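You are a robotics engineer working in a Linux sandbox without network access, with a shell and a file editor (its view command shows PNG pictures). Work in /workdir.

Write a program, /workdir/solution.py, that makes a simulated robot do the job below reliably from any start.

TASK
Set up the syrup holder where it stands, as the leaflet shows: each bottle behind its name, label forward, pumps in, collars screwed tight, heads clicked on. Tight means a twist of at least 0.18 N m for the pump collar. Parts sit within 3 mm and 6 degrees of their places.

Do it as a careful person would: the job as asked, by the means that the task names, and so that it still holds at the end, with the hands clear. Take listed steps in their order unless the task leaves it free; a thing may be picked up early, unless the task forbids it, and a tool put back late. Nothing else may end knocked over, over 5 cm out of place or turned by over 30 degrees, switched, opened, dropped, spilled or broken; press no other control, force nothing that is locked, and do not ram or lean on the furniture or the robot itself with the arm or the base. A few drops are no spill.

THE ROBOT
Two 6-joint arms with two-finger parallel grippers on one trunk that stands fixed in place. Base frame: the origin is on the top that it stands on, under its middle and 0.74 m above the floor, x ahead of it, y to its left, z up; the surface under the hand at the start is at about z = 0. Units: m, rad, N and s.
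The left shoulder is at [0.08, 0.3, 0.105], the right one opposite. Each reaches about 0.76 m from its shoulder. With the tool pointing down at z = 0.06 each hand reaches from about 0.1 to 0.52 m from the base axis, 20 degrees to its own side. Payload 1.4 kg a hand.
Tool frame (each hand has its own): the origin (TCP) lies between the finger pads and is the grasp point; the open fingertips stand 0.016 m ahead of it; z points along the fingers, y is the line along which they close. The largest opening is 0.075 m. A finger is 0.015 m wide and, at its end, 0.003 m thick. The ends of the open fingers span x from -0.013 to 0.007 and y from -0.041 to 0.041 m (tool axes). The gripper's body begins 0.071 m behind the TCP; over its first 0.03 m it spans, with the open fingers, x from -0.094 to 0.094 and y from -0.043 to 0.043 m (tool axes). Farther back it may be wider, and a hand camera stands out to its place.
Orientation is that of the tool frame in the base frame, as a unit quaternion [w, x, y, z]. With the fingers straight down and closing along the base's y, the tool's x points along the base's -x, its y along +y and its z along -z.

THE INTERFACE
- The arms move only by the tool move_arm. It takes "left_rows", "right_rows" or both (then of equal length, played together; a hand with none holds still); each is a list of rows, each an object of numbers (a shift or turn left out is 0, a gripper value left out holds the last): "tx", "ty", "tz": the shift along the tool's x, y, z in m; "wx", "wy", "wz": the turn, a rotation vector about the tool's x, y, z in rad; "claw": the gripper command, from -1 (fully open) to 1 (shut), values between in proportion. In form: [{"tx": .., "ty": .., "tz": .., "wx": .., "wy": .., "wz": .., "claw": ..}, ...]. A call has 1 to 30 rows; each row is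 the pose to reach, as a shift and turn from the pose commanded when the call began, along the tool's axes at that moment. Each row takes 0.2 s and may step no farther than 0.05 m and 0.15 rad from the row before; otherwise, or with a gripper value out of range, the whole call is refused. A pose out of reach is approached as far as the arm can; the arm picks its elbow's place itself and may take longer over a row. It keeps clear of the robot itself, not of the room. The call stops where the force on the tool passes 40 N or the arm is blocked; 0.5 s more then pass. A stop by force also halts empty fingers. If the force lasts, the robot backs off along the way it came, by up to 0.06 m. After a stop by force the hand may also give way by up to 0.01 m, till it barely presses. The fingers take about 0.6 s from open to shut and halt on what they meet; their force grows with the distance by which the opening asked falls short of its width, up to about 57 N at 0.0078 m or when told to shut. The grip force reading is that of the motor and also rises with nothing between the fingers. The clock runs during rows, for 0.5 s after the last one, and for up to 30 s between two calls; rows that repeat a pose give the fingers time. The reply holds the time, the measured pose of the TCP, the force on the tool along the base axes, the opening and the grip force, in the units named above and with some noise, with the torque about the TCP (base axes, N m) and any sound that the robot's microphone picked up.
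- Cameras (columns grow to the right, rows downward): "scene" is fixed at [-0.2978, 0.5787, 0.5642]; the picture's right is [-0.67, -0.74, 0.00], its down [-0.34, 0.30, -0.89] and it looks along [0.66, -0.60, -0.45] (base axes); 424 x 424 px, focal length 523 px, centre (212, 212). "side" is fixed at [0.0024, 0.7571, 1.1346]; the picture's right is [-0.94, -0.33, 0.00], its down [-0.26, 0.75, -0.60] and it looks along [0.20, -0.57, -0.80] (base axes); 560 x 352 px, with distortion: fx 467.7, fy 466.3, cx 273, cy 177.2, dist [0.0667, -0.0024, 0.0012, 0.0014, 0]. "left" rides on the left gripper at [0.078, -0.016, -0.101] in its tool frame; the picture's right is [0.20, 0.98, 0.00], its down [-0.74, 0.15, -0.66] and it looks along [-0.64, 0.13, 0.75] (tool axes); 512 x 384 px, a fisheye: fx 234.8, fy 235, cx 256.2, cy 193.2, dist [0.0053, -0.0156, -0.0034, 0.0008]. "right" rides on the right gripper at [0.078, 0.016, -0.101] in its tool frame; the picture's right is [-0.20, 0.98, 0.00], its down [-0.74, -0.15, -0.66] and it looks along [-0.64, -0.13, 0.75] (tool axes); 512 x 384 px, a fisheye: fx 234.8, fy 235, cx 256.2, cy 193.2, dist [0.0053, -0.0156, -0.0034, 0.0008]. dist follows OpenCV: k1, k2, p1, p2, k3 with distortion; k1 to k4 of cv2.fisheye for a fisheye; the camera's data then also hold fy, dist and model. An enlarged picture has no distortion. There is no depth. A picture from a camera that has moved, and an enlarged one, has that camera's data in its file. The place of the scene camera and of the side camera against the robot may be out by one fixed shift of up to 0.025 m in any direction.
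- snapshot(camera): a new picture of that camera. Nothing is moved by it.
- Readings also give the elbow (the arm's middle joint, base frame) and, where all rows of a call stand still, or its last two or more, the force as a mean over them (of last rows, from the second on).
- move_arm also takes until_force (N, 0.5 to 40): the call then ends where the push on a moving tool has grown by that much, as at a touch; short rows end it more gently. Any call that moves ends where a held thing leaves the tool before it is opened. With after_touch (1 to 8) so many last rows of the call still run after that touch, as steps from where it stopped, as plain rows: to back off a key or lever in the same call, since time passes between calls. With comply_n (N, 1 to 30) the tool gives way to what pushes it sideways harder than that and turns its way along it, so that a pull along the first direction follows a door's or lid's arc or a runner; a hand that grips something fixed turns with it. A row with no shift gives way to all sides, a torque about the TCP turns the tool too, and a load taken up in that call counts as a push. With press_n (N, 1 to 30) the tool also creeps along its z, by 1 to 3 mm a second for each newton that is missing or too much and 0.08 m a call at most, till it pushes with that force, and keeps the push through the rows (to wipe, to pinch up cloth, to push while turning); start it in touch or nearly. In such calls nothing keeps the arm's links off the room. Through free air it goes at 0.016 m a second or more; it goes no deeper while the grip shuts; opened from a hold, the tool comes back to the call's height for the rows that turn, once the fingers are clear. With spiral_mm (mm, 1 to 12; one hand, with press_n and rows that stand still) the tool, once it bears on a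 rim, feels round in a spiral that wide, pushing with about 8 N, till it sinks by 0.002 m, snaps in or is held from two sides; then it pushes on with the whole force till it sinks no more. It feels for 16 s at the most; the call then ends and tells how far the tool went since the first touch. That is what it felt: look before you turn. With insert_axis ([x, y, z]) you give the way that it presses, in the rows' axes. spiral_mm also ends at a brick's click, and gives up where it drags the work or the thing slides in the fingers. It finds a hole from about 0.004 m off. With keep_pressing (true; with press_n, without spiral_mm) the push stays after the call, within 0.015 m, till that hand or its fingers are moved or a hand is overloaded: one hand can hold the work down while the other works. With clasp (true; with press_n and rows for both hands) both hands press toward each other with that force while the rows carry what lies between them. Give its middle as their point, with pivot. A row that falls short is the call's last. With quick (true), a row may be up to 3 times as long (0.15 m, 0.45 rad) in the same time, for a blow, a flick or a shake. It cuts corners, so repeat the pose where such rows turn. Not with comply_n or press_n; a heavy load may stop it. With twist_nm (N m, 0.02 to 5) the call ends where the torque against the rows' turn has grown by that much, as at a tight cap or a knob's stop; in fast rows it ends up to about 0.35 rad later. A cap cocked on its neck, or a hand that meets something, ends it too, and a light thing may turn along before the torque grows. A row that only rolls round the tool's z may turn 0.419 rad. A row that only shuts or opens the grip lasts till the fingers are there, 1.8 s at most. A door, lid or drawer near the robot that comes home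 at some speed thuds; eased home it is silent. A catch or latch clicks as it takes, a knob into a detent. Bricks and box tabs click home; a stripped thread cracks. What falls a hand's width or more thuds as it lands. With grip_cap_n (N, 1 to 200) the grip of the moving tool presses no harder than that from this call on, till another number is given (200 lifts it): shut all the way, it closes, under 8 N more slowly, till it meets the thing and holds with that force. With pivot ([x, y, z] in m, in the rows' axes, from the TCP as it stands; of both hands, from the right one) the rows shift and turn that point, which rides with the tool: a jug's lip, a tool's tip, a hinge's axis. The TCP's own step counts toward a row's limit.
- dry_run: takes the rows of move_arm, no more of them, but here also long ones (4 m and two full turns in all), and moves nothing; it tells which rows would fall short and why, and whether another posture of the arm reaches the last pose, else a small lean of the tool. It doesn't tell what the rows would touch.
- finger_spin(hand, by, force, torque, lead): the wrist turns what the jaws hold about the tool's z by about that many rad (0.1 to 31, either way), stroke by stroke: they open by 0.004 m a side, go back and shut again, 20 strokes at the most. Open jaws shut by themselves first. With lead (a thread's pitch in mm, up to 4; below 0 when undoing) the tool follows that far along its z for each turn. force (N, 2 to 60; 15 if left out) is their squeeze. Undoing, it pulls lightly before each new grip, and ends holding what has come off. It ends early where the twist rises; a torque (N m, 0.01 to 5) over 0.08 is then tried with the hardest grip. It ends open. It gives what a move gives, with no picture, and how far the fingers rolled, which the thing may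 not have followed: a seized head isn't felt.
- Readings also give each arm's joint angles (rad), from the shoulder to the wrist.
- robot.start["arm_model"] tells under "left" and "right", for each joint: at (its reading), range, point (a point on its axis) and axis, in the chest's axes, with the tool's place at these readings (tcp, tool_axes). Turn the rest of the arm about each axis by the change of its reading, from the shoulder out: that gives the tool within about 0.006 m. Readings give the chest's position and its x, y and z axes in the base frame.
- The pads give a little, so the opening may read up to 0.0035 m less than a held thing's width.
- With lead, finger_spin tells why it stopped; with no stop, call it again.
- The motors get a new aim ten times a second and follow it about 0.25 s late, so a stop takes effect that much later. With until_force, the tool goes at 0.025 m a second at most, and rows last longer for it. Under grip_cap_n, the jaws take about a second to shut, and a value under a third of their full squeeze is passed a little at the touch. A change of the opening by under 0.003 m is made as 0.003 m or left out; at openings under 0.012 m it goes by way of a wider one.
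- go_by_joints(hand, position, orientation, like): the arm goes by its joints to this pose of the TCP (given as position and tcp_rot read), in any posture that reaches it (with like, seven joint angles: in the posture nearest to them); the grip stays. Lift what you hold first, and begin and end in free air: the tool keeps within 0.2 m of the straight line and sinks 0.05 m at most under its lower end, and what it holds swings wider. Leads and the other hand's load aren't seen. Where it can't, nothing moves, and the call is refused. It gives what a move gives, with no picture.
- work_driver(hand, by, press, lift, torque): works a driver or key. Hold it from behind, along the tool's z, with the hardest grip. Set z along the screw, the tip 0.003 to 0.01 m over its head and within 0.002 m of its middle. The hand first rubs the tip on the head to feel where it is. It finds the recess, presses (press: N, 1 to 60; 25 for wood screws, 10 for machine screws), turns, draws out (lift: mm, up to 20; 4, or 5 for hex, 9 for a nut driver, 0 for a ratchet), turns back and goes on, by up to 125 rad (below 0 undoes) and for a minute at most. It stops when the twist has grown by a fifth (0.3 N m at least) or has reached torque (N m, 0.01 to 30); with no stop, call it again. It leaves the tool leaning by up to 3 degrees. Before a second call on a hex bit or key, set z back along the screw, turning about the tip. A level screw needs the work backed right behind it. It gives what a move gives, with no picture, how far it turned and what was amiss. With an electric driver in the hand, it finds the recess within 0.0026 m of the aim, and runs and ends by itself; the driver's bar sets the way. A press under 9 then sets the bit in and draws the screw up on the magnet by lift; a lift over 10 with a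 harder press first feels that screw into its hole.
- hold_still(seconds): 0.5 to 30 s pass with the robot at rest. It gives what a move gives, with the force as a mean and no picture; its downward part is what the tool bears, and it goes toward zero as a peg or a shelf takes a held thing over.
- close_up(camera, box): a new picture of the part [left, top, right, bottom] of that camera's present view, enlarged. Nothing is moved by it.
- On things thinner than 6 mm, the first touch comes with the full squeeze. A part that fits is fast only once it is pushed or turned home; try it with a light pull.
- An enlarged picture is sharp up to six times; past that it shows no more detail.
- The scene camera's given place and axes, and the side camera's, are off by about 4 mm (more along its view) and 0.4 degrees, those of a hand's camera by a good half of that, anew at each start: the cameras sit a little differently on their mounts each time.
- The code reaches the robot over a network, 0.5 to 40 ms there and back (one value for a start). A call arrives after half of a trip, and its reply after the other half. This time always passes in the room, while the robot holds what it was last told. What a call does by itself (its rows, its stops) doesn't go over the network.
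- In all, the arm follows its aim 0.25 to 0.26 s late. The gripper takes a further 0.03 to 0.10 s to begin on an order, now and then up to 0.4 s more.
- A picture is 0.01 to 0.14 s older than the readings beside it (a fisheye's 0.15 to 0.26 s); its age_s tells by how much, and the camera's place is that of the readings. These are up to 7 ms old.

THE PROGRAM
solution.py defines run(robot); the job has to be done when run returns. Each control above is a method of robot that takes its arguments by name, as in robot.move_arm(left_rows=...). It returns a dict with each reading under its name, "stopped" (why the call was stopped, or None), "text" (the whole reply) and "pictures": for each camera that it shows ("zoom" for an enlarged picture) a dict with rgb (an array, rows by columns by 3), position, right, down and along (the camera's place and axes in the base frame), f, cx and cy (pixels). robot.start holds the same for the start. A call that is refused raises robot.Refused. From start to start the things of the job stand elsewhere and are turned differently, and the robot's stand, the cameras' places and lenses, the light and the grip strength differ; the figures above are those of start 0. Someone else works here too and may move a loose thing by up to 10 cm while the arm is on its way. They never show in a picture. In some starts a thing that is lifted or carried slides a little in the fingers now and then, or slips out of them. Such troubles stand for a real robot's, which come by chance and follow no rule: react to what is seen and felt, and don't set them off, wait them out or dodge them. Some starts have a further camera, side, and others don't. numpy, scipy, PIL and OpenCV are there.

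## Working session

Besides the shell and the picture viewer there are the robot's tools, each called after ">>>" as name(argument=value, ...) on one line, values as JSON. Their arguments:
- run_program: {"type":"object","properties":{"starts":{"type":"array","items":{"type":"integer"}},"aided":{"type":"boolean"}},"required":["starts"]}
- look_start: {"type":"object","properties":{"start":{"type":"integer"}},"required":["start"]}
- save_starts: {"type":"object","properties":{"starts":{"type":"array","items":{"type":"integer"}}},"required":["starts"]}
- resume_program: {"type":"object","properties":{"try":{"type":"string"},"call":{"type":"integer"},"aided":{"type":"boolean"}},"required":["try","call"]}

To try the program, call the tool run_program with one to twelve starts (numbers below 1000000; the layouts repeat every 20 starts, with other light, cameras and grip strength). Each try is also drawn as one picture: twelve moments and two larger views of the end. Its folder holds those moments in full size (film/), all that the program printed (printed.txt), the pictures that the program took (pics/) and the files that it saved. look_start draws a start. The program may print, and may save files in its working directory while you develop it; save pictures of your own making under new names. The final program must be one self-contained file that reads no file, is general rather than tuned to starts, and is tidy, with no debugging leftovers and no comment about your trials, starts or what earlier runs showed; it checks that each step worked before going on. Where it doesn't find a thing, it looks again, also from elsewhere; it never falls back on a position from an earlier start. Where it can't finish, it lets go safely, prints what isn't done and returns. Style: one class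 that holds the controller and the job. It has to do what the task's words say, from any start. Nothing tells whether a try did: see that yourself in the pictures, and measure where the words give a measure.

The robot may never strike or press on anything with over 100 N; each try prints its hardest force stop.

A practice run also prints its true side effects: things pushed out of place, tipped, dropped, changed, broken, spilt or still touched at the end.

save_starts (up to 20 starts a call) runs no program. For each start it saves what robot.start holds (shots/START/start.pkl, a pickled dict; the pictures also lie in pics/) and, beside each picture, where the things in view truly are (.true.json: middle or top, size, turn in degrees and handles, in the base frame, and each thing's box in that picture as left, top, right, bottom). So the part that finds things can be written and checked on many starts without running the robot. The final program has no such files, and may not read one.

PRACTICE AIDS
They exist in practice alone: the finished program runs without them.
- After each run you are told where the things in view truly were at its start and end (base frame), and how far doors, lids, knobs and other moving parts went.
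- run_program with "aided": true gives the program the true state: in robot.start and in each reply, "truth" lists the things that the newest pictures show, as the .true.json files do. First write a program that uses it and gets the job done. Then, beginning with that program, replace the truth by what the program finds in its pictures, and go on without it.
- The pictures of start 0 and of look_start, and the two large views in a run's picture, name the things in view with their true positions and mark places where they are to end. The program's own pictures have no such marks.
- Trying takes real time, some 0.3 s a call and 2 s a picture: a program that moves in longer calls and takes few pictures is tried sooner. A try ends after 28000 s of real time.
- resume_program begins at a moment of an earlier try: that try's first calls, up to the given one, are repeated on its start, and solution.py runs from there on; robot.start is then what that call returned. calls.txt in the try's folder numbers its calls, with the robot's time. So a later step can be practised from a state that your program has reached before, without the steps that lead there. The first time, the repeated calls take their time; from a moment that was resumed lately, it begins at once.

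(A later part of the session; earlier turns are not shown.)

```bash
cd /workdir; wc -l dev/*.py; sed -n 1,330p dev/syrup.py
```

```text
    13 dev/a1.py
    13 dev/ed.py
    56 dev/kin.py
    80 dev/lab.py
    32 dev/ov.py
    12 dev/p1.py
    13 dev/r1.py
    14 dev/r2.py
     2 dev/r3.py
   113 dev/rig.py
  1012 dev/syrup.py
    23 dev/t1.py
    14 dev/t10.py
    17 dev/t11.py
    25 dev/t2.py
    51 dev/t3.py
    10 dev/t4.py
    12 dev/t5.py
    33 dev/t6.py
    35 dev/t7.py
    23 dev/t8.py
    12 dev/t9.py
    23 dev/v1.py
    60 dev/v2.py
    24 dev/v3.py
    21 dev/v4.py
    19 dev/v5.py
    31 dev/v6.py
    18 dev/v6b.py
    28 dev/v7.py
    14 dev/v8.py
   120 dev/vis.py
  1973 total
"""Sets up the syrup holder: bottles in, pumps in, collars tight, heads on."""
import itertools
import time
from types import SimpleNamespace as Record

import cv2
import numpy as np
from scipy.ndimage import gaussian_filter1d
from scipy.spatial import ConvexHull, cKDTree
from scipy.spatial.transform import Rotation

MM, DEG = 0.001, np.pi / 180
X, Y, Z = np.eye(3)
OTHER = {"left": "right", "right": "left"}
SIDE = {"left": 1, "right": -1}


# ---------------------------------------------------------------- poses

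def frame(position=(0, 0, 0), turn=(0, 0, 0)):
    """4 x 4 poses from positions and rotation vectors."""
    position, turn = np.broadcast_arrays(np.array(position, float), np.array(turn, float))
    pose = np.tile(np.eye(4), position.shape[:-1] + (1, 1))
    pose[..., :3, :3] = Rotation.from_rotvec(turn.reshape(-1, 3).copy()).as_matrix().reshape(pose[..., :3, :3].shape)
    pose[..., :3, 3] = position
    return pose


def about(axis, angle):
    return frame(turn=np.multiply.outer(angle, axis))


def rotvec(pose):
    return Rotation.from_matrix(pose[..., :3, :3].reshape(-1, 3, 3)).as_rotvec().reshape(pose.shape[:-2] + (3,))


def inverse(pose):
    return np.linalg.inv(pose)


def carried(pose, points):
    """The points of a body that has this pose (or each of these poses)."""
    return points @ np.swapaxes(pose[..., :3, :3], -1, -2) + pose[..., None, :3, 3]


def nudged(pose, step):
    """Shifts a pose by step[:3] and turns it about its own origin by step[3:]."""
    step = np.asarray(step, float)
    moved = frame(turn=step[..., 3:]) @ pose
    moved[..., :3, 3] = pose[..., :3, 3] + step[..., :3]
    return moved


def between(start, end):
    """The step that nudges start to end."""
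    return np.concatenate([end[..., :3, 3] - start[..., :3, 3], rotvec(end @ inverse(start))], -1)


def raised(pose, height):
    return frame(np.multiply.outer(height, Z)) @ pose


def backed(pose, distance):
    return pose @ frame(np.multiply.outer(distance, -Z))


def leaning(position, azimuth, tilt):
    """A tool pose whose fingers close level and point down, leaning toward the azimuth."""
    return frame(position) @ about(Z, azimuth) @ about(Y, np.pi - np.asarray(tilt))


def cross(a, b):
    return a[..., (1, 2, 0)] * b[..., (2, 0, 1)] - a[..., (2, 0, 1)] * b[..., (1, 2, 0)]


def twists(pose, axes):
    """World twists (6 x 6) of shifts along these axes and of turns about them through the pose's origin."""
    twist = np.zeros((6, 6))
    twist[:3, :3] = twist[3:, 3:] = axes
    twist[:3, 3:] = cross(pose[:3, 3], axes.T).T
    return twist


def unit(vectors):
    return vectors / np.sqrt(dot(vectors, vectors) + 1e-24)[..., None]


def dot(a, b):
    return np.einsum("...i,...i", a, b)


# ---------------------------------------------------------------- the arms

JOINT_AXES = (Z, Y, Y, Y, X, Z)
LINKS = np.array([(0.02, 0, 0), (0, 0, 0.264), (0, 0, 0.2523), (0, 0, 0.074), (0, 0, 0), (0.044, 0, 0.1663)])
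JOINT_RANGE = np.array([(-2.0, -0.75, 0.2, -1.296, -1.4, -2.059), (2.0, 1.9, 2.6, 1.776, 1.4, 2.059)])
USUAL_JOINTS = np.array([0, 0.1, 1.3, 1.3, 0, 0])
LINK_MASSES = np.array([0, 1.0, 0.9, 0.6, 0, 0.5])
# How far an arm may be from its readings: zero, play, sag and scale of each joint,
# then the foot's pose, the tool's pose, and a rest that changes with the posture.
ARM_DOUBT = np.r_[[1.8 * DEG] * 6, [0.25 * DEG] * 6, [0.2 * DEG] * 6, [0.3 * DEG] * 6, [3 * MM] * 3, [0.8 * DEG] * 3,
                  [2 * MM] * 3, [1 * DEG] * 3, [0.8 * MM] * 3, [0.2 * DEG] * 3]


def chain(foot, joints):
    """The frame at the end of each link; the last one is the tool."""
    frames = [foot]
    for k, (axis, link) in enumerate(zip(JOINT_AXES, LINKS)):
        frames.append(frames[-1] @ about(axis, joints[..., k]) @ frame(link))
    return np.stack(frames[1:], -3)


def joints_for(foot, tool):
    """Joint angles for tool poses; out of reach, the elbow comes out straight."""
    tool = inverse(foot) @ tool
    wrist = tool[..., :3, 3] - tool[..., :3, :3] @ LINKS[5]
    swing = np.arctan2(wrist[..., 1], wrist[..., 0])
    local = about(Z, -swing) @ tool
    pitch = np.arctan2(local[..., 0, 2], local[..., 2, 2]) % (2 * np.pi)
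    out = np.hypot(wrist[..., 0], wrist[..., 1]) - LINKS[0, 0] - LINKS[3, 2] * np.sin(pitch)
    up = wrist[..., 2] - LINKS[3, 2] * np.cos(pitch)
    upper, fore = LINKS[1:3, 2]
    elbow = np.arccos(np.clip((out ** 2 + up ** 2 - upper ** 2 - fore ** 2) / (2 * upper * fore), -1, 1))
    shoulder = np.arctan2(out, up) - np.arctan2(fore * np.sin(elbow), upper + fore * np.cos(elbow))
    return np.stack([swing, shoulder, elbow, pitch - shoulder - elbow, -np.arcsin(np.clip(local[..., 1, 2], -1, 1)),
                     np.arctan2(local[..., 1, 0], local[..., 1, 1])], -1)


def slack(joints):
    """The least angle by which any joint is inside its range."""
    return np.minimum(joints - JOINT_RANGE[0], JOINT_RANGE[1] - joints).min(-1)


# ---------------------------------------------------------------- shapes
# A shape is a list of convex solids. A tint weighs log red, green and blue so that
# the sum is greater inside the solid's outline than outside; ANY takes any contrast.

DARK, LIGHT, ANY = (-0.33, -0.33, -0.33), (0.33, 0.33, 0.33), (0, 0, 0)
GREY, YELLOW = (-0.7, 0.1, 0.9), (0.6, 0.4, -1.0)
# Log red and log blue over green of each syrup, against grey; its name is printed in the same hue.
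FLAVOURS = {"vanilla": (0.09, -0.21), "caramel": (0.11, -0.035), "mint": (-0.14, -0.15)}


def marks(a, b, face, back, outward, tint):
    """Sample points of an edge: place, direction, the two faces' normals, the way out, the tint."""
    length = np.linalg.norm(b - a)
    count = max(1, round(length / np.clip(length / 12, 3 * MM, 12 * MM)))
    return np.array([[a + (b - a) * (k + 0.5) / count, (b - a) / length, face, back, outward, tint]
                     for k in range(count)], float)


def solid(corners, tint=None, opaque=True):
    """A convex solid from its corners in mm; with a tint, its outline is looked for."""
    corners = np.array(corners, float) * MM
    hull = ConvexHull(corners)
    normals, edges, skin = hull.equations[:, :3], [np.zeros((0, 6, 3))], []
    radius = np.linalg.norm(corners - corners.mean(0), axis=1).max()
    for i, triangle in enumerate(hull.simplices):
        a, b, c = corners[triangle]
        n = int(np.ceil(max(map(np.linalg.norm, (b - a, c - b, a - c))) / max(8 * MM, radius / 4)))
        skin += [a + (b - a) * u / n + (c - a) * v / n for u in range(n + 1) for v in range(n + 1 - u)]
        for k, j in enumerate(hull.neighbors[i]):
            if tint and j > i and normals[i] @ normals[j] < 0.999:
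                edges.append(marks(*corners[np.delete(triangle, k)], normals[i], normals[j],
                                   normals[i] + normals[j], tint))
    return Record(planes=np.unique(hull.equations.round(6), axis=0), corners=corners, edges=np.concatenate(edges),
                  middle=corners.mean(0), radius=radius, skin=np.array(skin), tint=tint, opaque=opaque)


def patch(corners, normal, tint):
    """A flat, convex patch of colour that shows from one side."""
    corners = np.array(corners, float) * MM
    edges = [marks(a, b, normal, 0 * normal, unit(a + b - 2 * corners.mean(0)), tint)
             for a, b in zip(corners, np.roll(corners, 1, 0))]
    return Record(planes=None, edges=np.concatenate(edges), tint=tint)


def ring(radius, z, half=0):
    """Corners of a level circle, or of a square with corners of that radius."""
    angles = (np.arange(24) + 0.5) * np.pi / 12
    way = np.c_[np.cos(angles), np.sin(angles)]
    return np.c_[1.004 * radius * way + max(half - radius, 0) * np.sign(way), np.full(24, z)]


def lathed(*stations):
    return np.vstack([ring(*station) for station in stations])


def block(xs, ys, zs):
    return [(x, y, z) for x in xs for y in ys for z in zs]


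def plate(x, ys, zs):
    return [(x, ys[0], zs[0]), (x, ys[1], zs[0]), (x, ys[1], zs[1]), (x, ys[0], zs[1])]


def shape(*parts):
    solids = [part for part in parts if part.planes is not None]
    skin = np.vstack([part.corners for part in solids] + [part.skin for part in solids])
    cells = np.where(np.arange(len(skin)) < sum(len(part.corners) for part in solids), 4 * MM, 8 * MM)
    _, sparse = np.unique(np.c_[np.round(skin / cells[:, None]), cells], axis=0, return_index=True)
    return Record(solids=solids, edges=np.concatenate([part.edges for part in parts]), skin=skin[sparse])


POCKETS = (75 * MM, 0.0, -75 * MM)
BOARD_TOP, POCKET_FLOOR, HOLDER_TOP, BOTTLE_TOP = 8 * MM, 4 * MM, 34 * MM, 130 * MM
RACK_HOLES = [(90 * MM, y * MM, 126 * MM) for y in (-62, -127, -192)]
BOARD = shape(solid(block((-145, 145), (-230, 230), (-8, 0)), opaque=False),
              patch([(-145, -230, 0), (145, -230, 0), (145, 230, 0), (-145, 230, 0)], Z, GREY))
RACK = shape(solid(block((68, 112), (-224, -30), (118, 126))), solid(block((68, 112), (-224, -216), (0, 118))),
             solid(block((68, 112), (-38, -30), (0, 118))))
LEAFLET_ROOM = shape(solid(block((160, 400), (-700, -90), (-8, 280)), opaque=False))
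ROOM = shape(*[solid(lathed((75, 0), (75, 150)) + (80, side * 300, 0), opaque=False) for side in (1, -1)],
             *[solid(block((-100, 700), (side * 520, side * 900), (0, 200)), opaque=False) for side in (1, -1)],
             solid(lathed((70, 0), (70, 700)), opaque=False))
HOLDER = shape(solid(block((-36, 36), (-113, 113), (4, 34)), DARK),
               *[patch(ring(0, 34.4, 27.5)[::6] + (0, y / MM, 0), Z, DARK) for y in POCKETS],
               *[patch(plate(-36.4, (y / MM - 31.4, y / MM + 31.4), (12, 29.6)), -X, LIGHT) for y in POCKETS])
LABEL = patch(plate(-26.4, (-20, 20), (41, 80.9)), -X, LIGHT)
BOTTLE = shape(solid(lathed((5, 1.5, 25), (5, 95.5, 25)), ANY), patch(ring(5, 95.5, 25), Z, LIGHT),
               solid(lathed((6, 0, 26), (6, 96, 26), (10, 102, 23.5), (13.7, 112)), opaque=False),
               solid(lathed((13.7, 112), (13.7, 130)), opaque=False))
LABELLED_BOTTLE = Record(solids=BOTTLE.solids, skin=BOTTLE.skin, edges=np.concatenate([BOTTLE.edges, LABEL.edges]))
PUMP = shape(solid(lathed((3, -121), (3, -46)), ANY), solid(lathed((3, -46), (7.4, -40), (7.4, 0)), ANY),
             solid(lathed((13.6, 0), (13.6, 2.7)), LIGHT), solid(lathed((7.9, 2.7), (7.9, 19.5), (6.3, 21)), DARK),
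             solid(lathed((4.5, 21), (4.5, 41)), LIGHT))
COLLAR = shape(solid(lathed((18.3, 0), (18.3, 14), (17.6, 18)), YELLOW), patch(ring(8.7, 18.1), Z, DARK))
HEAD = shape(solid(lathed((12, 0), (12, 11)), DARK), solid(lathed((14, 11.5), (14, 19.5), (12.3, 22)), DARK),
             solid([(x, y, z + 17) for x in (-13, -39) for y, z, _ in ring(3.4, 0)[::2]], DARK),
             solid([(x + 0.85 * u, y, z - 0.53 * u) for x, z in ((-37, 16.5), (-41.7, 9.3))
                    for u, y, _ in ring(3.4, 0)[::2]], DARK))
# Sections of a finger from its tip: z, the x of its back, the y of its inner and outer face.
FINGER_SECTIONS = ((16, -4.6, 0, 2.8), (-11, -28, 0.8, 7.6), (-34, -49, 2.3, 17))
FINGERS = {side: shape(*[solid([(x, side * y, z) for z, back, *ys in pair for x in (7, back) for y in ys], DARK)
                         for pair in zip(FINGER_SECTIONS, FINGER_SECTIONS[1:])],
                       solid(np.multiply(block((7, -94), (5, 25), (-62, -52)) + block((7, -49), (3, 17), (-34,))
                                         + [(-94, 7, -40), (-94, 22, -40), (-33, 5, -13)], (1, side, 1))))
           for side in (1, -1)}
PALM = shape(solid(block((-94, 8), (-55, 55), (-88, -56))), solid(lathed((31, -88), (31, -200)) - (44, 0, 0)))
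CAMERA = shape(solid(block((-13, 13), (-13, 13), (-26, -1))))
STALK = shape(solid(block((-20, -19), (-7, 7), (-135, -118)) + block((82, 83), (-20, 20), (-120, -106)), opaque=False))
FOREARM = MM * lathed(*[(40, z) for z in range(-280, 41, 40)])[::3]
# The point between the pads that goes on a thing's axis. For each kind: the radius where it is held,
# the height of that place, the tool's tilts, and how far off its turn may be when first found.
PINCH = frame((-2 * MM, 0, 11 * MM))
GRIPS = {"bottle": Record(radius=13.7 * MM, height=122 * MM, tilts=(10, 18, 26, 34, 42), turn=15, lift=42 * MM),
         "pump": Record(radius=7.9 * MM, height=14.5 * MM, tilts=(30, 36, 42, 48), turn=0, lift=130 * MM),
         "collar": Record(radius=18.3 * MM, height=11.5 * MM, tilts=(5, 12, 19, 26), turn=0, lift=50 * MM),
         "head": Record(radius=14 * MM, height=15 * MM, tilts=(12, 19, 26, 33), turn=15, lift=20 * MM)}
AZIMUTHS = np.arange(36) * 10 * DEG
STANDOFF = 40 * MM
# Places from which the left hand sees the table (x, y, z, azimuth, tilt); the right hand's are mirrored.
VIEWPOINTS = ((0.21, 0.22, 0.225, -45, 28), (0.34, 0.25, 0.225, -55, 30), (0.225, 0.10, 0.235, -20, 34))


def moved(edges, pose):
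    return np.hstack([carried(pose, edges[:, :1]), edges[:, 1:5] @ pose[:3, :3].T, edges[:, 5:]])


def showing(edges, eye):
    """Which edge points lie on an outline as seen from the eye (or each eye), in the shape's frame."""
    front = eye @ edges[:, 2].T - dot(edges[:, 2], edges[:, 0])
    back = eye @ edges[:, 3].T - dot(edges[:, 3], edges[:, 0])
    grazing = 0.2 * np.linalg.norm(eye - edges[:, 0].mean(0), axis=-1, keepdims=True) * ~edges[:, 3].any(1)
    return (front > grazing) != (back > 0)


def pierces(part, starts, ends, margins):
    """Which segments, given in the solid's frame, pass within their margins of it."""
    a, b = (points @ part.planes[:, :3].T + part.planes[:, 3] - margins[:, None] for points in (starts, ends))
    crossing = a / np.where(a == b, 1e-12, a - b)
    enters = np.where(a > 0, np.where(b > 0, 2, crossing), 0).max(1)
    return enters < np.where((a <= 0) & (b > 0), crossing, 1).min(1)


def gaps(points, things):
    """For each row of points, the least distance to any of these things, up to 0.05 m."""
    least = np.full(len(points), 0.05)
    low, high = points.min(1) - 0.05, points.max(1) + 0.05
    for thing in things:
        for part in thing.shape.solids:
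            corners = carried(thing.world, part.corners)
            rows = np.nonzero(((corners.max(0) > low) & (corners.min(0) < high)).all(1))[0]
            which, k = np.nonzero(((points[rows] > corners.min(0) - 0.05) & (points[rows] < corners.max(0) + 0.05)).all(2))
            local = carried(inverse(thing.world), points[rows[which], k])
            np.minimum.at(least, rows[which], (local @ part.planes[:, :3].T + part.planes[:, 3]).max(1))
    return least


# ---------------------------------------------------------------- pictures

def pixels(view, points):
    """Where points in the camera's frame show; pixel centres lie at whole numbers."""
    x, y, z = np.moveaxis(points, -1, 0)
    if view.fisheye is None:
        scale = 1 / np.maximum(z, 1e-3)
    else:
        radius = np.hypot(x, y) + 1e-9
        angle = np.minimum(np.arctan2(radius, z), 1.5)
        scale = angle * np.polyval(np.array([*view.fisheye[::-1], 1], angle.dtype), angle * angle) / radius
    return np.stack([x * scale, y * scale], -1) * view.focal + view.centre


def framed(view, at, border=4):
    size = np.array(view.image.shape[1::-1])
    inside = ((at > border) & (at < size - border)).all(-1)
    if view.fisheye is not None:
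        inside &= dot(at - size / 2, at - size / 2) < (size[0] / 2 - border - 4) ** 2
    return inside


def colours(view, at):
    """Log colours at these pixels."""
    flat = np.resize(np.clip(at, -9, 999).astype(np.float32), (at.size // 1024 + 1, 512, 2))
    found = cv2.remap(view.image, flat, None, cv2.INTER_LINEAR, borderMode=cv2.BORDER_REPLICATE)
    return found.reshape(-1, 3)[:at.size // 2].reshape(at.shape[:-1] + (3,))


def hues(colour):
    return colour[..., ::2] - colour[..., 1:2]


def tinted(change, tint):
    """How strongly a change of log colour is the one that the tint expects."""
    return np.where(tint.any(-1), dot(change, tint), np.abs(change).mean(-1))


def nearest_edges(view, at, normal, tint, window):
    """Offset along each normal of the best edge within its window, and that edge's strength."""
    reach = int(window.max()) + 4
```

```bash
cd /workdir; sed -n 330,700p dev/syrup.py
```

```text
    reach = int(window.max()) + 4
    steps = np.arange(-reach, reach + 1.0)
    line = at[:, None] + steps[:, None] * normal[:, None]
    aside = normal[:, None, ::-1] * (1.5, -1.5)
    profile = (colours(view, line - aside) + colours(view, line) + colours(view, line + aside)) / 3
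    slope = tinted(-gaussian_filter1d(profile, 0.9, axis=1, order=1, mode="nearest"), tint[:, None])
    before, peak, after = slope[:, :-2], slope[:, 1:-1], slope[:, 2:]
    offset = steps[1:-1] + np.clip(0.5 * (before - after) / np.minimum(before - 2 * peak + after, -1e-9), -1, 1)
    valid = (peak > before) & (peak >= after) & (abs(offset) < window[:, None]) & framed(view, line[:, 1:-1], 1)
    best = np.argmax(valid * np.maximum(peak, 0) ** 0.7 * np.exp(-(offset / window[:, None]) ** 2), axis=1)
    rows = np.arange(len(at))
    return offset[rows, best], (peak * valid)[rows, best]


def contrast(view, edges, poses, reach):
    """For each pose of a shape, the mean contrast across its outline, and the share of that which is in sight."""
    local = inverse(view.pose) @ poses
    which, k = np.nonzero(showing(edges, inverse(local)[:, :3, 3]))
    turned = np.float32(local[:, :3] @ np.dstack([edges[:, (0, 1, 4)], np.tile((1, 0, 0), (len(edges), 1))]).reshape(-1, 4).T)
    point, along, outward = np.moveaxis(turned.reshape(len(poses), 3, -1, 3)[which, :, k], -1, 0)
    across = unit(cross(along, point))
    across *= float(reach) * np.sign(dot(across, outward))[:, None]
    inner, outer = pixels(view, point - across), pixels(view, point + across)
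    seen = framed(view, inner) & framed(view, outer)
    seen[seen] = ~view.covered[tuple(outer[seen].astype(int).T[::-1])]
    change = colours(view, inner[seen]) - colours(view, outer[seen])
    value = np.tanh(tinted(change, edges[k[seen], 5]) / 0.4) - 0.05
    sums = [np.bincount(which[seen], weights, len(poses)) for weights in (value, None)]
    return sums / (np.bincount(which, None, len(poses)) + 3)


class SyrupStation:
    """The controller and the job.

    One Kalman filter holds the errors of both arms, the mounts of the hand cameras and the poses of
    all parts, each relative to what it stands on, sits in or is held by. Outlines in the hand cameras'
    pictures correct it, and all moves are planned for where the fingers truly are.
    """

    def __init__(self, robot):
        self.robot = robot
        self.random = np.random.default_rng(0)
        self.cov = np.zeros((0, 0))
        self.things, self.arms = [], {}
        start = robot.start
        for hand in OTHER:
            points = np.array(start["arm_model"][hand]["point"]) + start["chest position"]
            self.arms[hand] = Record(hand=hand, foot=frame((*points[0, :2], points[1, 2])), joints=USUAL_JOINTS,
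                                     play=np.zeros(6), load=0.0, error=0 * ARM_DOUBT, at=self.slots(ARM_DOUBT),
                                     parent=None, held=None, fingers={})
        self.note(start)
        for hand, arm in self.arms.items():
            picture = start["pictures"][hand]
            axes = Rotation.from_matrix(np.transpose([picture[key] for key in ("right", "down", "along")]))
            mount = inverse(arm.read) @ frame(picture["position"], axes.as_rotvec())
            arm.camera = self.add("camera", CAMERA, arm, mount, (2.5, 2.5, 2.5, 0.25, 0.25, 0.25))
            arm.fingers = {side: self.add("finger", FINGERS[side], arm) for side in FINGERS}
            arm.parts = [arm.camera, self.add("palm", PALM, arm), self.add("stalk", STALK, arm), *arm.fingers.values()]
        self.add("room", ROOM, None)
        self.board = self.add("board", BOARD, None, frame((0.33, 0, BOARD_TOP)), (50, 70, 1, 0.1, 0.1, 8))
        self.holder = self.add("holder", HOLDER, self.board, np.eye(4), (50, 50, 0.3, 0.1, 0.1, 5))
        self.rack = self.add("rack", RACK, self.board)
        self.add("rack", LEAFLET_ROOM, self.board)
        self.pumps = [self.add("pump", PUMP, self.rack, frame(hole), (1, 1, 0.3, 0.5, 0.5, 0)) for hole in RACK_HOLES]
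        self.bottles, self.collars, self.heads = ([self.add(kind, form, self.board) for _ in POCKETS] for kind, form
                                                  in (("bottle", BOTTLE), ("collar", COLLAR), ("head", HEAD)))
        for bottle, flavour in zip(self.bottles, FLAVOURS):
            bottle.name, bottle.faces = flavour, np.zeros(4)
        for thing in self.things:
            thing.lost = self.standing(thing) and thing is not self.holder
        self.names = np.zeros((3, 3))

    # ------------------------------------------------------------ the filter

    def slots(self, doubt):
        size = len(self.cov)
        self.cov = np.pad(self.cov, (0, len(doubt)))
        self.cov[size:, size:] = np.diag(doubt ** 2)
        return slice(size, len(self.cov))

    def add(self, kind, form, parent, pose=np.eye(4), doubt=(0,) * 6):
        thing = Record(at=self.slots(np.zeros(6)), kind=kind, name=kind, shape=form, match=0.0, seen=0, lost=False)
        self.things.append(thing)
        self.attach(thing, parent, pose, doubt)
        return thing

    def attach(self, thing, parent, pose, doubt):
        """Gives a thing a new pose in a parent's frame, known within the doubt (mm and degrees)."""
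        thing.parent, thing.pose = parent, pose
        self.cov[thing.at] = self.cov[:, thing.at] = 0
        self.loosen(thing, doubt)
        self.update()

    def loosen(self, thing, doubt):
        """Adds doubt (mm and degrees) to a thing's pose, or to the changing rest of an arm's error."""
        last = slice(thing.at.stop - 6, thing.at.stop)
        self.cov[last, last] += np.diag((np.repeat((MM, DEG), 3) * doubt) ** 2)

    def joint_terms(self, arm, joints, play):
        """What the zero, play, sag and scale of each joint are multiplied by."""
        frames = chain(arm.foot, joints)
        ends = frames[..., :3, 3]
        pivots = ends - np.einsum("...kij,kj->...ki", frames[..., :3, :3], LINKS)
        axes = np.einsum("...kij,kj->...ki", frames[..., :3, :3], JOINT_AXES)
        weights = 9.8 * np.triu(np.ones((6, 6))) * (LINK_MASSES + arm.load * np.eye(6)[5])
        torque = dot(cross(weights @ ends - weights.sum(1)[:, None] * pivots, -Z), axes)
        return np.stack(np.broadcast_arrays(1.0, play, torque, joints - USUAL_JOINTS), -2)

    def update(self):
        """Works out each world pose, and the twist that it makes when the filter's state changes."""
        for arm in self.arms.values():
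            terms = self.joint_terms(arm, arm.joints, arm.play)
            at_foot, at_tool, rest = arm.error[24:].reshape(3, 6)
            foot = nudged(arm.foot, at_foot)
            frames = chain(foot, arm.joints + (terms * arm.error[:24].reshape(4, 6)).sum(0))
            arm.world = nudged(frames[-1] @ frame(at_tool[:3], at_tool[3:]), rest)
            axes = np.einsum("kij,kj->ki", frames[:, :3, :3], JOINT_AXES)
            joints = np.hstack([cross(np.vstack([foot[:3, 3], frames[:-1, :3, 3]]), axes), axes]).T
            arm.moves = np.zeros((6, len(self.cov)))
            arm.moves[:, arm.at] = np.hstack([joints * term for term in terms] + [
                twists(foot, np.eye(3)), twists(arm.world, arm.world[:3, :3]), twists(arm.world, np.eye(3))])
            for side, finger in arm.fingers.items():
                finger.pose = frame(side * arm.width / 2 * Y)
        for thing in sorted(self.things, key=lambda thing: len(self.lineage(thing))):
            base = thing.parent.world if thing.parent else np.eye(4)
            thing.world = base @ thing.pose
            thing.moves = thing.parent.moves.copy() if thing.parent else np.zeros((6, len(self.cov)))
            thing.moves[:, thing.at] = twists(thing.world, base[:3, :3])

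    def lineage(self, thing):
        return [thing] + self.lineage(thing.parent) if thing else []

    def shift(self, step):
        for arm in self.arms.values():
            arm.error = arm.error + step[arm.at]
        for thing in self.things:
            thing.pose = nudged(thing.pose, step[thing.at])
        self.update()

    def note(self, reply):
        """Takes in a reply's readings. What was known of an arm's rest error fades as it moves."""
        self.reply = reply
        for hand, arm in self.arms.items():
            w, *xyz = reply[hand + "_tcp_rot"]
            arm.read = frame(reply[hand + "_position"], Rotation.from_quat([*xyz, w]).as_rotvec())
            arm.width = reply[hand + "_gripper_width"]
            joints = joints_for(arm.foot, arm.read)
            kept = np.exp(-np.linalg.norm(joints - arm.joints) / 0.4)
            rest = slice(arm.at.stop - 6, arm.at.stop)
            self.cov[rest] *= kept
            self.cov[:, rest] *= kept
            self.cov[rest, rest] += (1 - kept ** 2) * np.diag(ARM_DOUBT[-6:] ** 2)
            arm.error[-6:] *= kept
            arm.joints = joints
        self.update()

    # ------------------------------------------------------------ seeing

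    def picture(self, arm, target=None, radius=0.05):
        """A whole picture of a hand's camera, or a close-up of a ball round the target."""
        if target is None:
            taken = self.robot.snapshot(camera=arm.hand)["pictures"][arm.hand]
        else:
            point = carried(inverse(arm.camera.world), target[None])[0]
            half = np.clip(arm.lens.focal[0] * radius / np.linalg.norm(point), 45, 100)
            size = np.array(arm.lens.image.shape[1::-1])
            middle = np.clip(pixels(arm.lens, point), half + 2, size - half - 2)
            box = [int(side) for side in (*(middle - half), *(middle + half))]
            taken = self.robot.close_up(camera=arm.hand, box=box)["pictures"]["zoom"]
        view = Record(arm=arm, pose=arm.camera.world, fisheye=taken["dist"] if target is None else None,
                      focal=np.array([taken["f"], taken.get("fy", taken["f"])]),
                      centre=np.array([taken["cx"], taken["cy"]]) - 0.5,
                      image=cv2.GaussianBlur(np.log(taken["rgb"].astype(np.float32) + 20), (0, 0), 0.6))
        covered = np.zeros(view.image.shape[:2], np.uint8)
        for thing in (arm.parts[1], *arm.fingers.values()):
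            for part in thing.shape.solids:
                points = carried(inverse(view.pose) @ thing.world, part.skin)
                at = pixels(view, points[points[:, 2] > 0.01])
                if len(at):
                    cv2.fillConvexPoly(covered, cv2.convexHull(np.int32(at)), 1)
        view.covered = cv2.dilate(covered, np.ones((7, 7))) > 0
        if target is None:
            arm.lens = view
        return view

    def outline(self, view, things):
        """The edge points of these things that should show in a view: their owners and their data."""
        eye, owners, edges = view.pose[:3, 3], [], []
        for number, thing in enumerate(things):
            own = moved(thing.shape.edges, thing.world)
            visible = showing(own, eye) & framed(view, pixels(view, carried(inverse(view.pose), own[:, 0])))
            owners.append(np.full(visible.sum(), number))
            edges.append(thing.shape.edges[visible])
        owners, edges = np.concatenate(owners), np.concatenate(edges)
        points = carried(np.array([thing.world for thing in things])[owners], edges[:, :1])[:, 0]
        way = unit(eye - points)
        hidden, dark = np.zeros(len(points), bool), (edges[:, 5] == DARK).all(1)
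        for thing in self.things:
            own = owners == (things.index(thing) if thing in things else -1)
            for part in thing.shape.solids:
                if part.opaque and not thing.lost and thing is not view.arm.camera:
                    middle = carried(thing.world, part.middle[None])[0] - eye
                    k = np.nonzero(middle @ middle - (way @ middle) ** 2 < (part.radius + 2 * MM) ** 2)[0]
                    if len(k):  # a dark outline also vanishes before something dark
                        offsets = np.where(dark[k] & (part.tint == DARK), -0.15, np.where(own[k], 0, 4 * MM))
                        local = carried(inverse(thing.world), np.vstack([points[k] + way[k] * offsets[:, None], eye]))
                        hidden[k] |= pierces(part, local[:-1], local[-1:], np.where(own[k], -0.3, 1.5) * MM)
        return owners[~hidden], edges[~hidden]

    def sightings(self, view, things, owners, edges, widest):
        """Finds the edge points in a view: their offsets in pixels, and how these follow the filter's state."""
        to_camera = inverse(view.pose)
        worlds = np.array([thing.world for thing in things])[owners]
        points = carried(worlds, edges[:, :1])[:, 0]
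        at = pixels(view, carried(to_camera, points))
        slope = (pixels(view, carried(to_camera, points[:, None] + 1e-5 * np.eye(3))) - at[:, None]) / 1e-5
        along, outward = np.einsum("nij,naj->ani", worlds[:, :3, :3], edges[:, (1, 4)])
        normal = unit(np.einsum("ni,nij->nj", along, slope))[:, ::-1] * (1, -1)
        gain = np.einsum("nij,nj->ni", slope, normal)
        sign = np.sign(dot(gain, outward))[:, None]
        normal, gain = normal * sign, gain * sign
        moves = np.array([thing.moves - view.arm.camera.moves for thing in things])
        rows = np.einsum("ni,nik->nk", np.hstack([gain, cross(points, gain)]), moves[owners])
        noise = np.hypot(0.4, 0.2 * MM * np.linalg.norm(gain, axis=1))
        window = np.maximum(np.minimum(3 * np.sqrt(dot(rows @ self.cov, rows)), widest), 0) + 3 * noise
        offset, strength = nearest_edges(view, at, normal, edges[:, 5], window)
        weight = np.clip((strength - 0.012) / 0.03, 0, 1) / noise ** 2
        weight *= np.minimum(1, 25 / np.maximum(np.bincount(owners, strength > 0.02), 1))[owners]
        return Record(owners=owners, rows=rows, offset=offset, weight=weight, noise=noise, window=window, at=at,
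                      normal=normal, strength=strength)

    def fit(self, view, things, start=None, widest=25, least=0.0):
        """Corrects the filter by the things' outlines, unless less than the least share of them matches."""
        size = len(self.cov)
        prior = np.pad(self.cov, (0, len(things)))
        prior[size:, size:] = 0.5 ** 2 * np.eye(len(things))  # each outline may show swollen or shrunk
        total = np.pad(np.zeros(size) if start is None else start, (0, len(things)))
        self.shift(total)
        for stage in range(5):
            view.pose = view.arm.camera.world
            if stage % 2 == 0:
                owners, edges = self.outline(view, things)
            if not len(owners):
                break
            seen = self.sightings(view, things, owners, edges, widest * 0.45 ** stage)
            rows = np.hstack([seen.rows, np.eye(len(things))[owners]])
            wanted = seen.offset + seen.rows @ total[:size]
            before, spread = total, prior @ rows.T
            for scale in (0.8, 0.55, 0.4):
                weight = seen.weight / (1 + ((wanted - rows @ total) / (scale * seen.window + seen.noise)) ** 2) ** 2
                system = np.eye(len(prior)) + spread @ (weight[:, None] * rows)
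                total = np.linalg.solve(system, spread @ (weight * wanted))
            self.shift(total - before)
        matched = np.zeros(0, bool)
        if len(owners):
            matched = (seen.strength > 0.02) & (abs(wanted - rows @ total) < 2.5 * seen.noise)
            view.found, view.matched = seen, matched
        for number, thing in enumerate(things):
            thing.seen = np.sum(owners == number)
            thing.match = matched[owners == number].sum() / max(thing.seen, 1)
        good = matched.sum() > least * len(matched)
        if good:
            after = np.linalg.solve(system, prior)[:size, :size]
            self.cov = (after + after.T) / 2
        else:
            self.shift(-total)
        view.pose = view.arm.camera.world
        return good

    def likeness(self, views, edges, poses, reach, points=100):
        """How well a shape's outline fits at each pose, in the views that have it in sight."""
        stride = showing(edges, carried(inverse(poses[0]), views[0].pose[None, :3, 3])[0]).sum() / points
        edges = edges[np.arange(len(edges)) * 0.618 % 1 * stride < 1]
        total, sight = sum(contrast(view, edges, poses, reach) for view in views)
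        return total / (0.6 * sight + 0.4 * len(views))

    def refine(self, views, edges, pose, spread, reach, draws=300):
        """The best pose near a given one. The spread turns unit random numbers into nudges."""
        best, scatter = np.zeros((1, spread.shape[1])), 1.3 * np.eye(spread.shape[1])
        for stage in range(7):
            count = draws * (3 if stage == 0 else 1)
            tried = np.vstack([best, np.resize(best, (count, len(scatter)))
                               + self.random.standard_normal((count, len(scatter))) @ scatter.T])
            scores = self.likeness(views, edges, nudged(pose, tried @ spread.T), max(reach * 0.62 ** stage, 2.5 * MM))
            best = tried[np.argsort(0.004 * dot(tried, tried) - scores)[:draws // 12]]
            scatter = np.linalg.cholesky(0.5 * np.cov(best.T) + 0.1 * scatter @ scatter.T)
        return best[0], scores.max()

    def guess(self, view, things):
        """A step of the filter's state that lays the things' outlines on a view, however unsure the first one is."""
        view.pose, first = view.arm.camera.world, things[0]
        follows = np.linalg.solve(twists(first.world, np.eye(3)), first.moves - view.arm.camera.moves)
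        spread = np.linalg.cholesky(follows @ self.cov @ follows.T + 1e-12 * np.eye(6))
        edges = np.concatenate([moved(thing.shape.edges, inverse(first.world) @ thing.world) for thing in things])
        reach = np.clip(np.linalg.norm(spread[:3]), 4 * MM, 20 * MM)
        best, _ = self.refine([view], edges, first.world, spread, reach, round(40 * reach / MM))
        return self.cov @ follows.T @ np.linalg.solve(spread.T, best)

    def look(self, arm, target=None, radius=0.06):
        """Takes a picture and corrects the filter by all that shows in it."""
        view, other = self.picture(arm, target, radius), self.arms[OTHER[arm.hand]]
        self.fit(view, list(arm.fingers.values()), least=0.4)
        for thing in self.things:
            thing.seen = thing.match = 0
            if thing.parent is self.board and thing.kind != "rack":
                self.loosen(thing, (0.1, 0.1, 0.03, 0.01, 0.01, 0.1))
        known = [thing for thing in self.things if len(thing.shape.edges) and not thing.lost
                 and (thing.kind != "finger" or thing.parent is other and other.held)]
        sure = [thing for thing in known if thing is self.board or self.doubt(thing) < 2.5 * MM]
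        view.good = bool(sure) and self.fit(view, sure, least=0.45)
        standing = [thing for thing in sure if self.standing(thing)]
        if standing and not view.good and target is None:
            self.loosen(arm, (3, 3, 3, 1, 1, 1))
            view.good = self.fit(view, sure, self.guess(view, standing), widest=8, least=0.35)
        for thing in known:
            if thing not in sure:
                view.good |= self.rematch(view, thing)
            elif target is not None and thing.kind in GRIPS and thing.seen > 40 and thing.match < 0.65:
                self.rematch(view, thing, self.play_of(thing))
        view.beside_holder = inverse(self.holder.world) @ view.pose
        if view.good and target is not None:
            self.read_names(view)
            for bottle in self.bottles:
                self.read_label(view, bottle)
        return view

    def doubt(self, thing):
        return np.sqrt(np.diag(self.cov)[thing.at][:3].max())

    def play_of(self, thing):
        """How far a thing may be from where it is thought to be, without having been moved on purpose."""
        turn = GRIPS[thing.kind].turn
        if thing.parent is self.board:
            return 4, 4, 0, 0, 0, turn
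        return (1, 1, 1, 1, 1, turn / 8) if self.standing(thing) else (2, 0.5, 2, 2, 4, 2)

    def rematch(self, view, thing, doubt=(0,) * 6):
        """Searches for a thing near its place, and keeps what is found if that matches better."""
        before = self.cov.copy(), thing.seen, thing.match
        self.loosen(thing, doubt)
        if len(self.outline(view, [thing])[0]) > 25 and self.fit(
                view, [thing], self.guess(view, [thing]), widest=8, least=max(thing.match + 0.08, 0.45)):
            return True
        self.cov, thing.seen, thing.match = before
        return False

    def standing(self, thing):
        return self.lineage(thing)[-1] is self.board

    def read_names(self, view):
        """Gathers the hue of the print on each of the holder's name plates."""
        eye = carried(inverse(self.holder.world), view.pose[None, :3, 3])[0]
        spots = np.array([[(-36.4 * MM, y + u, z) for u in np.linspace(-0.026, 0.026, 40) for z in (0.019, 0.022)]
                          for y in POCKETS])
        at = pixels(view, carried(inverse(view.pose) @ self.holder.world, spots))
        if framed(view, at).all() and unit(eye - spots[1, 0])[0] < -0.15 and self.holder.match > 0.6:
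            self.names += hues(colours(view, at)).mean(1) @ unit(np.array(list(FLAVOURS.values()))).T

    def read_label(self, view, bottle):
        """Gathers for each face of a bottle whether a label shows on it; turns the bottle's frame to the label."""
        if bottle.lost or bottle.seen < 25 or bottle.match < 0.4:
            return
        for face in range(4):
            ghost = Record(at=None, shape=LABEL, world=bottle.world @ about(Z, face * np.pi / 2))
            _, edges = self.outline(view, [ghost])
            if len(edges) > 0.4 * len(LABEL.edges):
                bottle.faces[face] += np.clip(contrast(view, edges, ghost.world[None], 2 * MM)[0, 0] - 0.15, -0.2, 0.3)
        face = np.argmax(bottle.faces)
        bottle.pose, bottle.faces = bottle.pose @ about(Z, face * np.pi / 2), np.roll(bottle.faces, -face)
        bottle.shape = LABELLED_BOTTLE if bottle.faces[0] > 0.1 else BOTTLE
        self.update()
```

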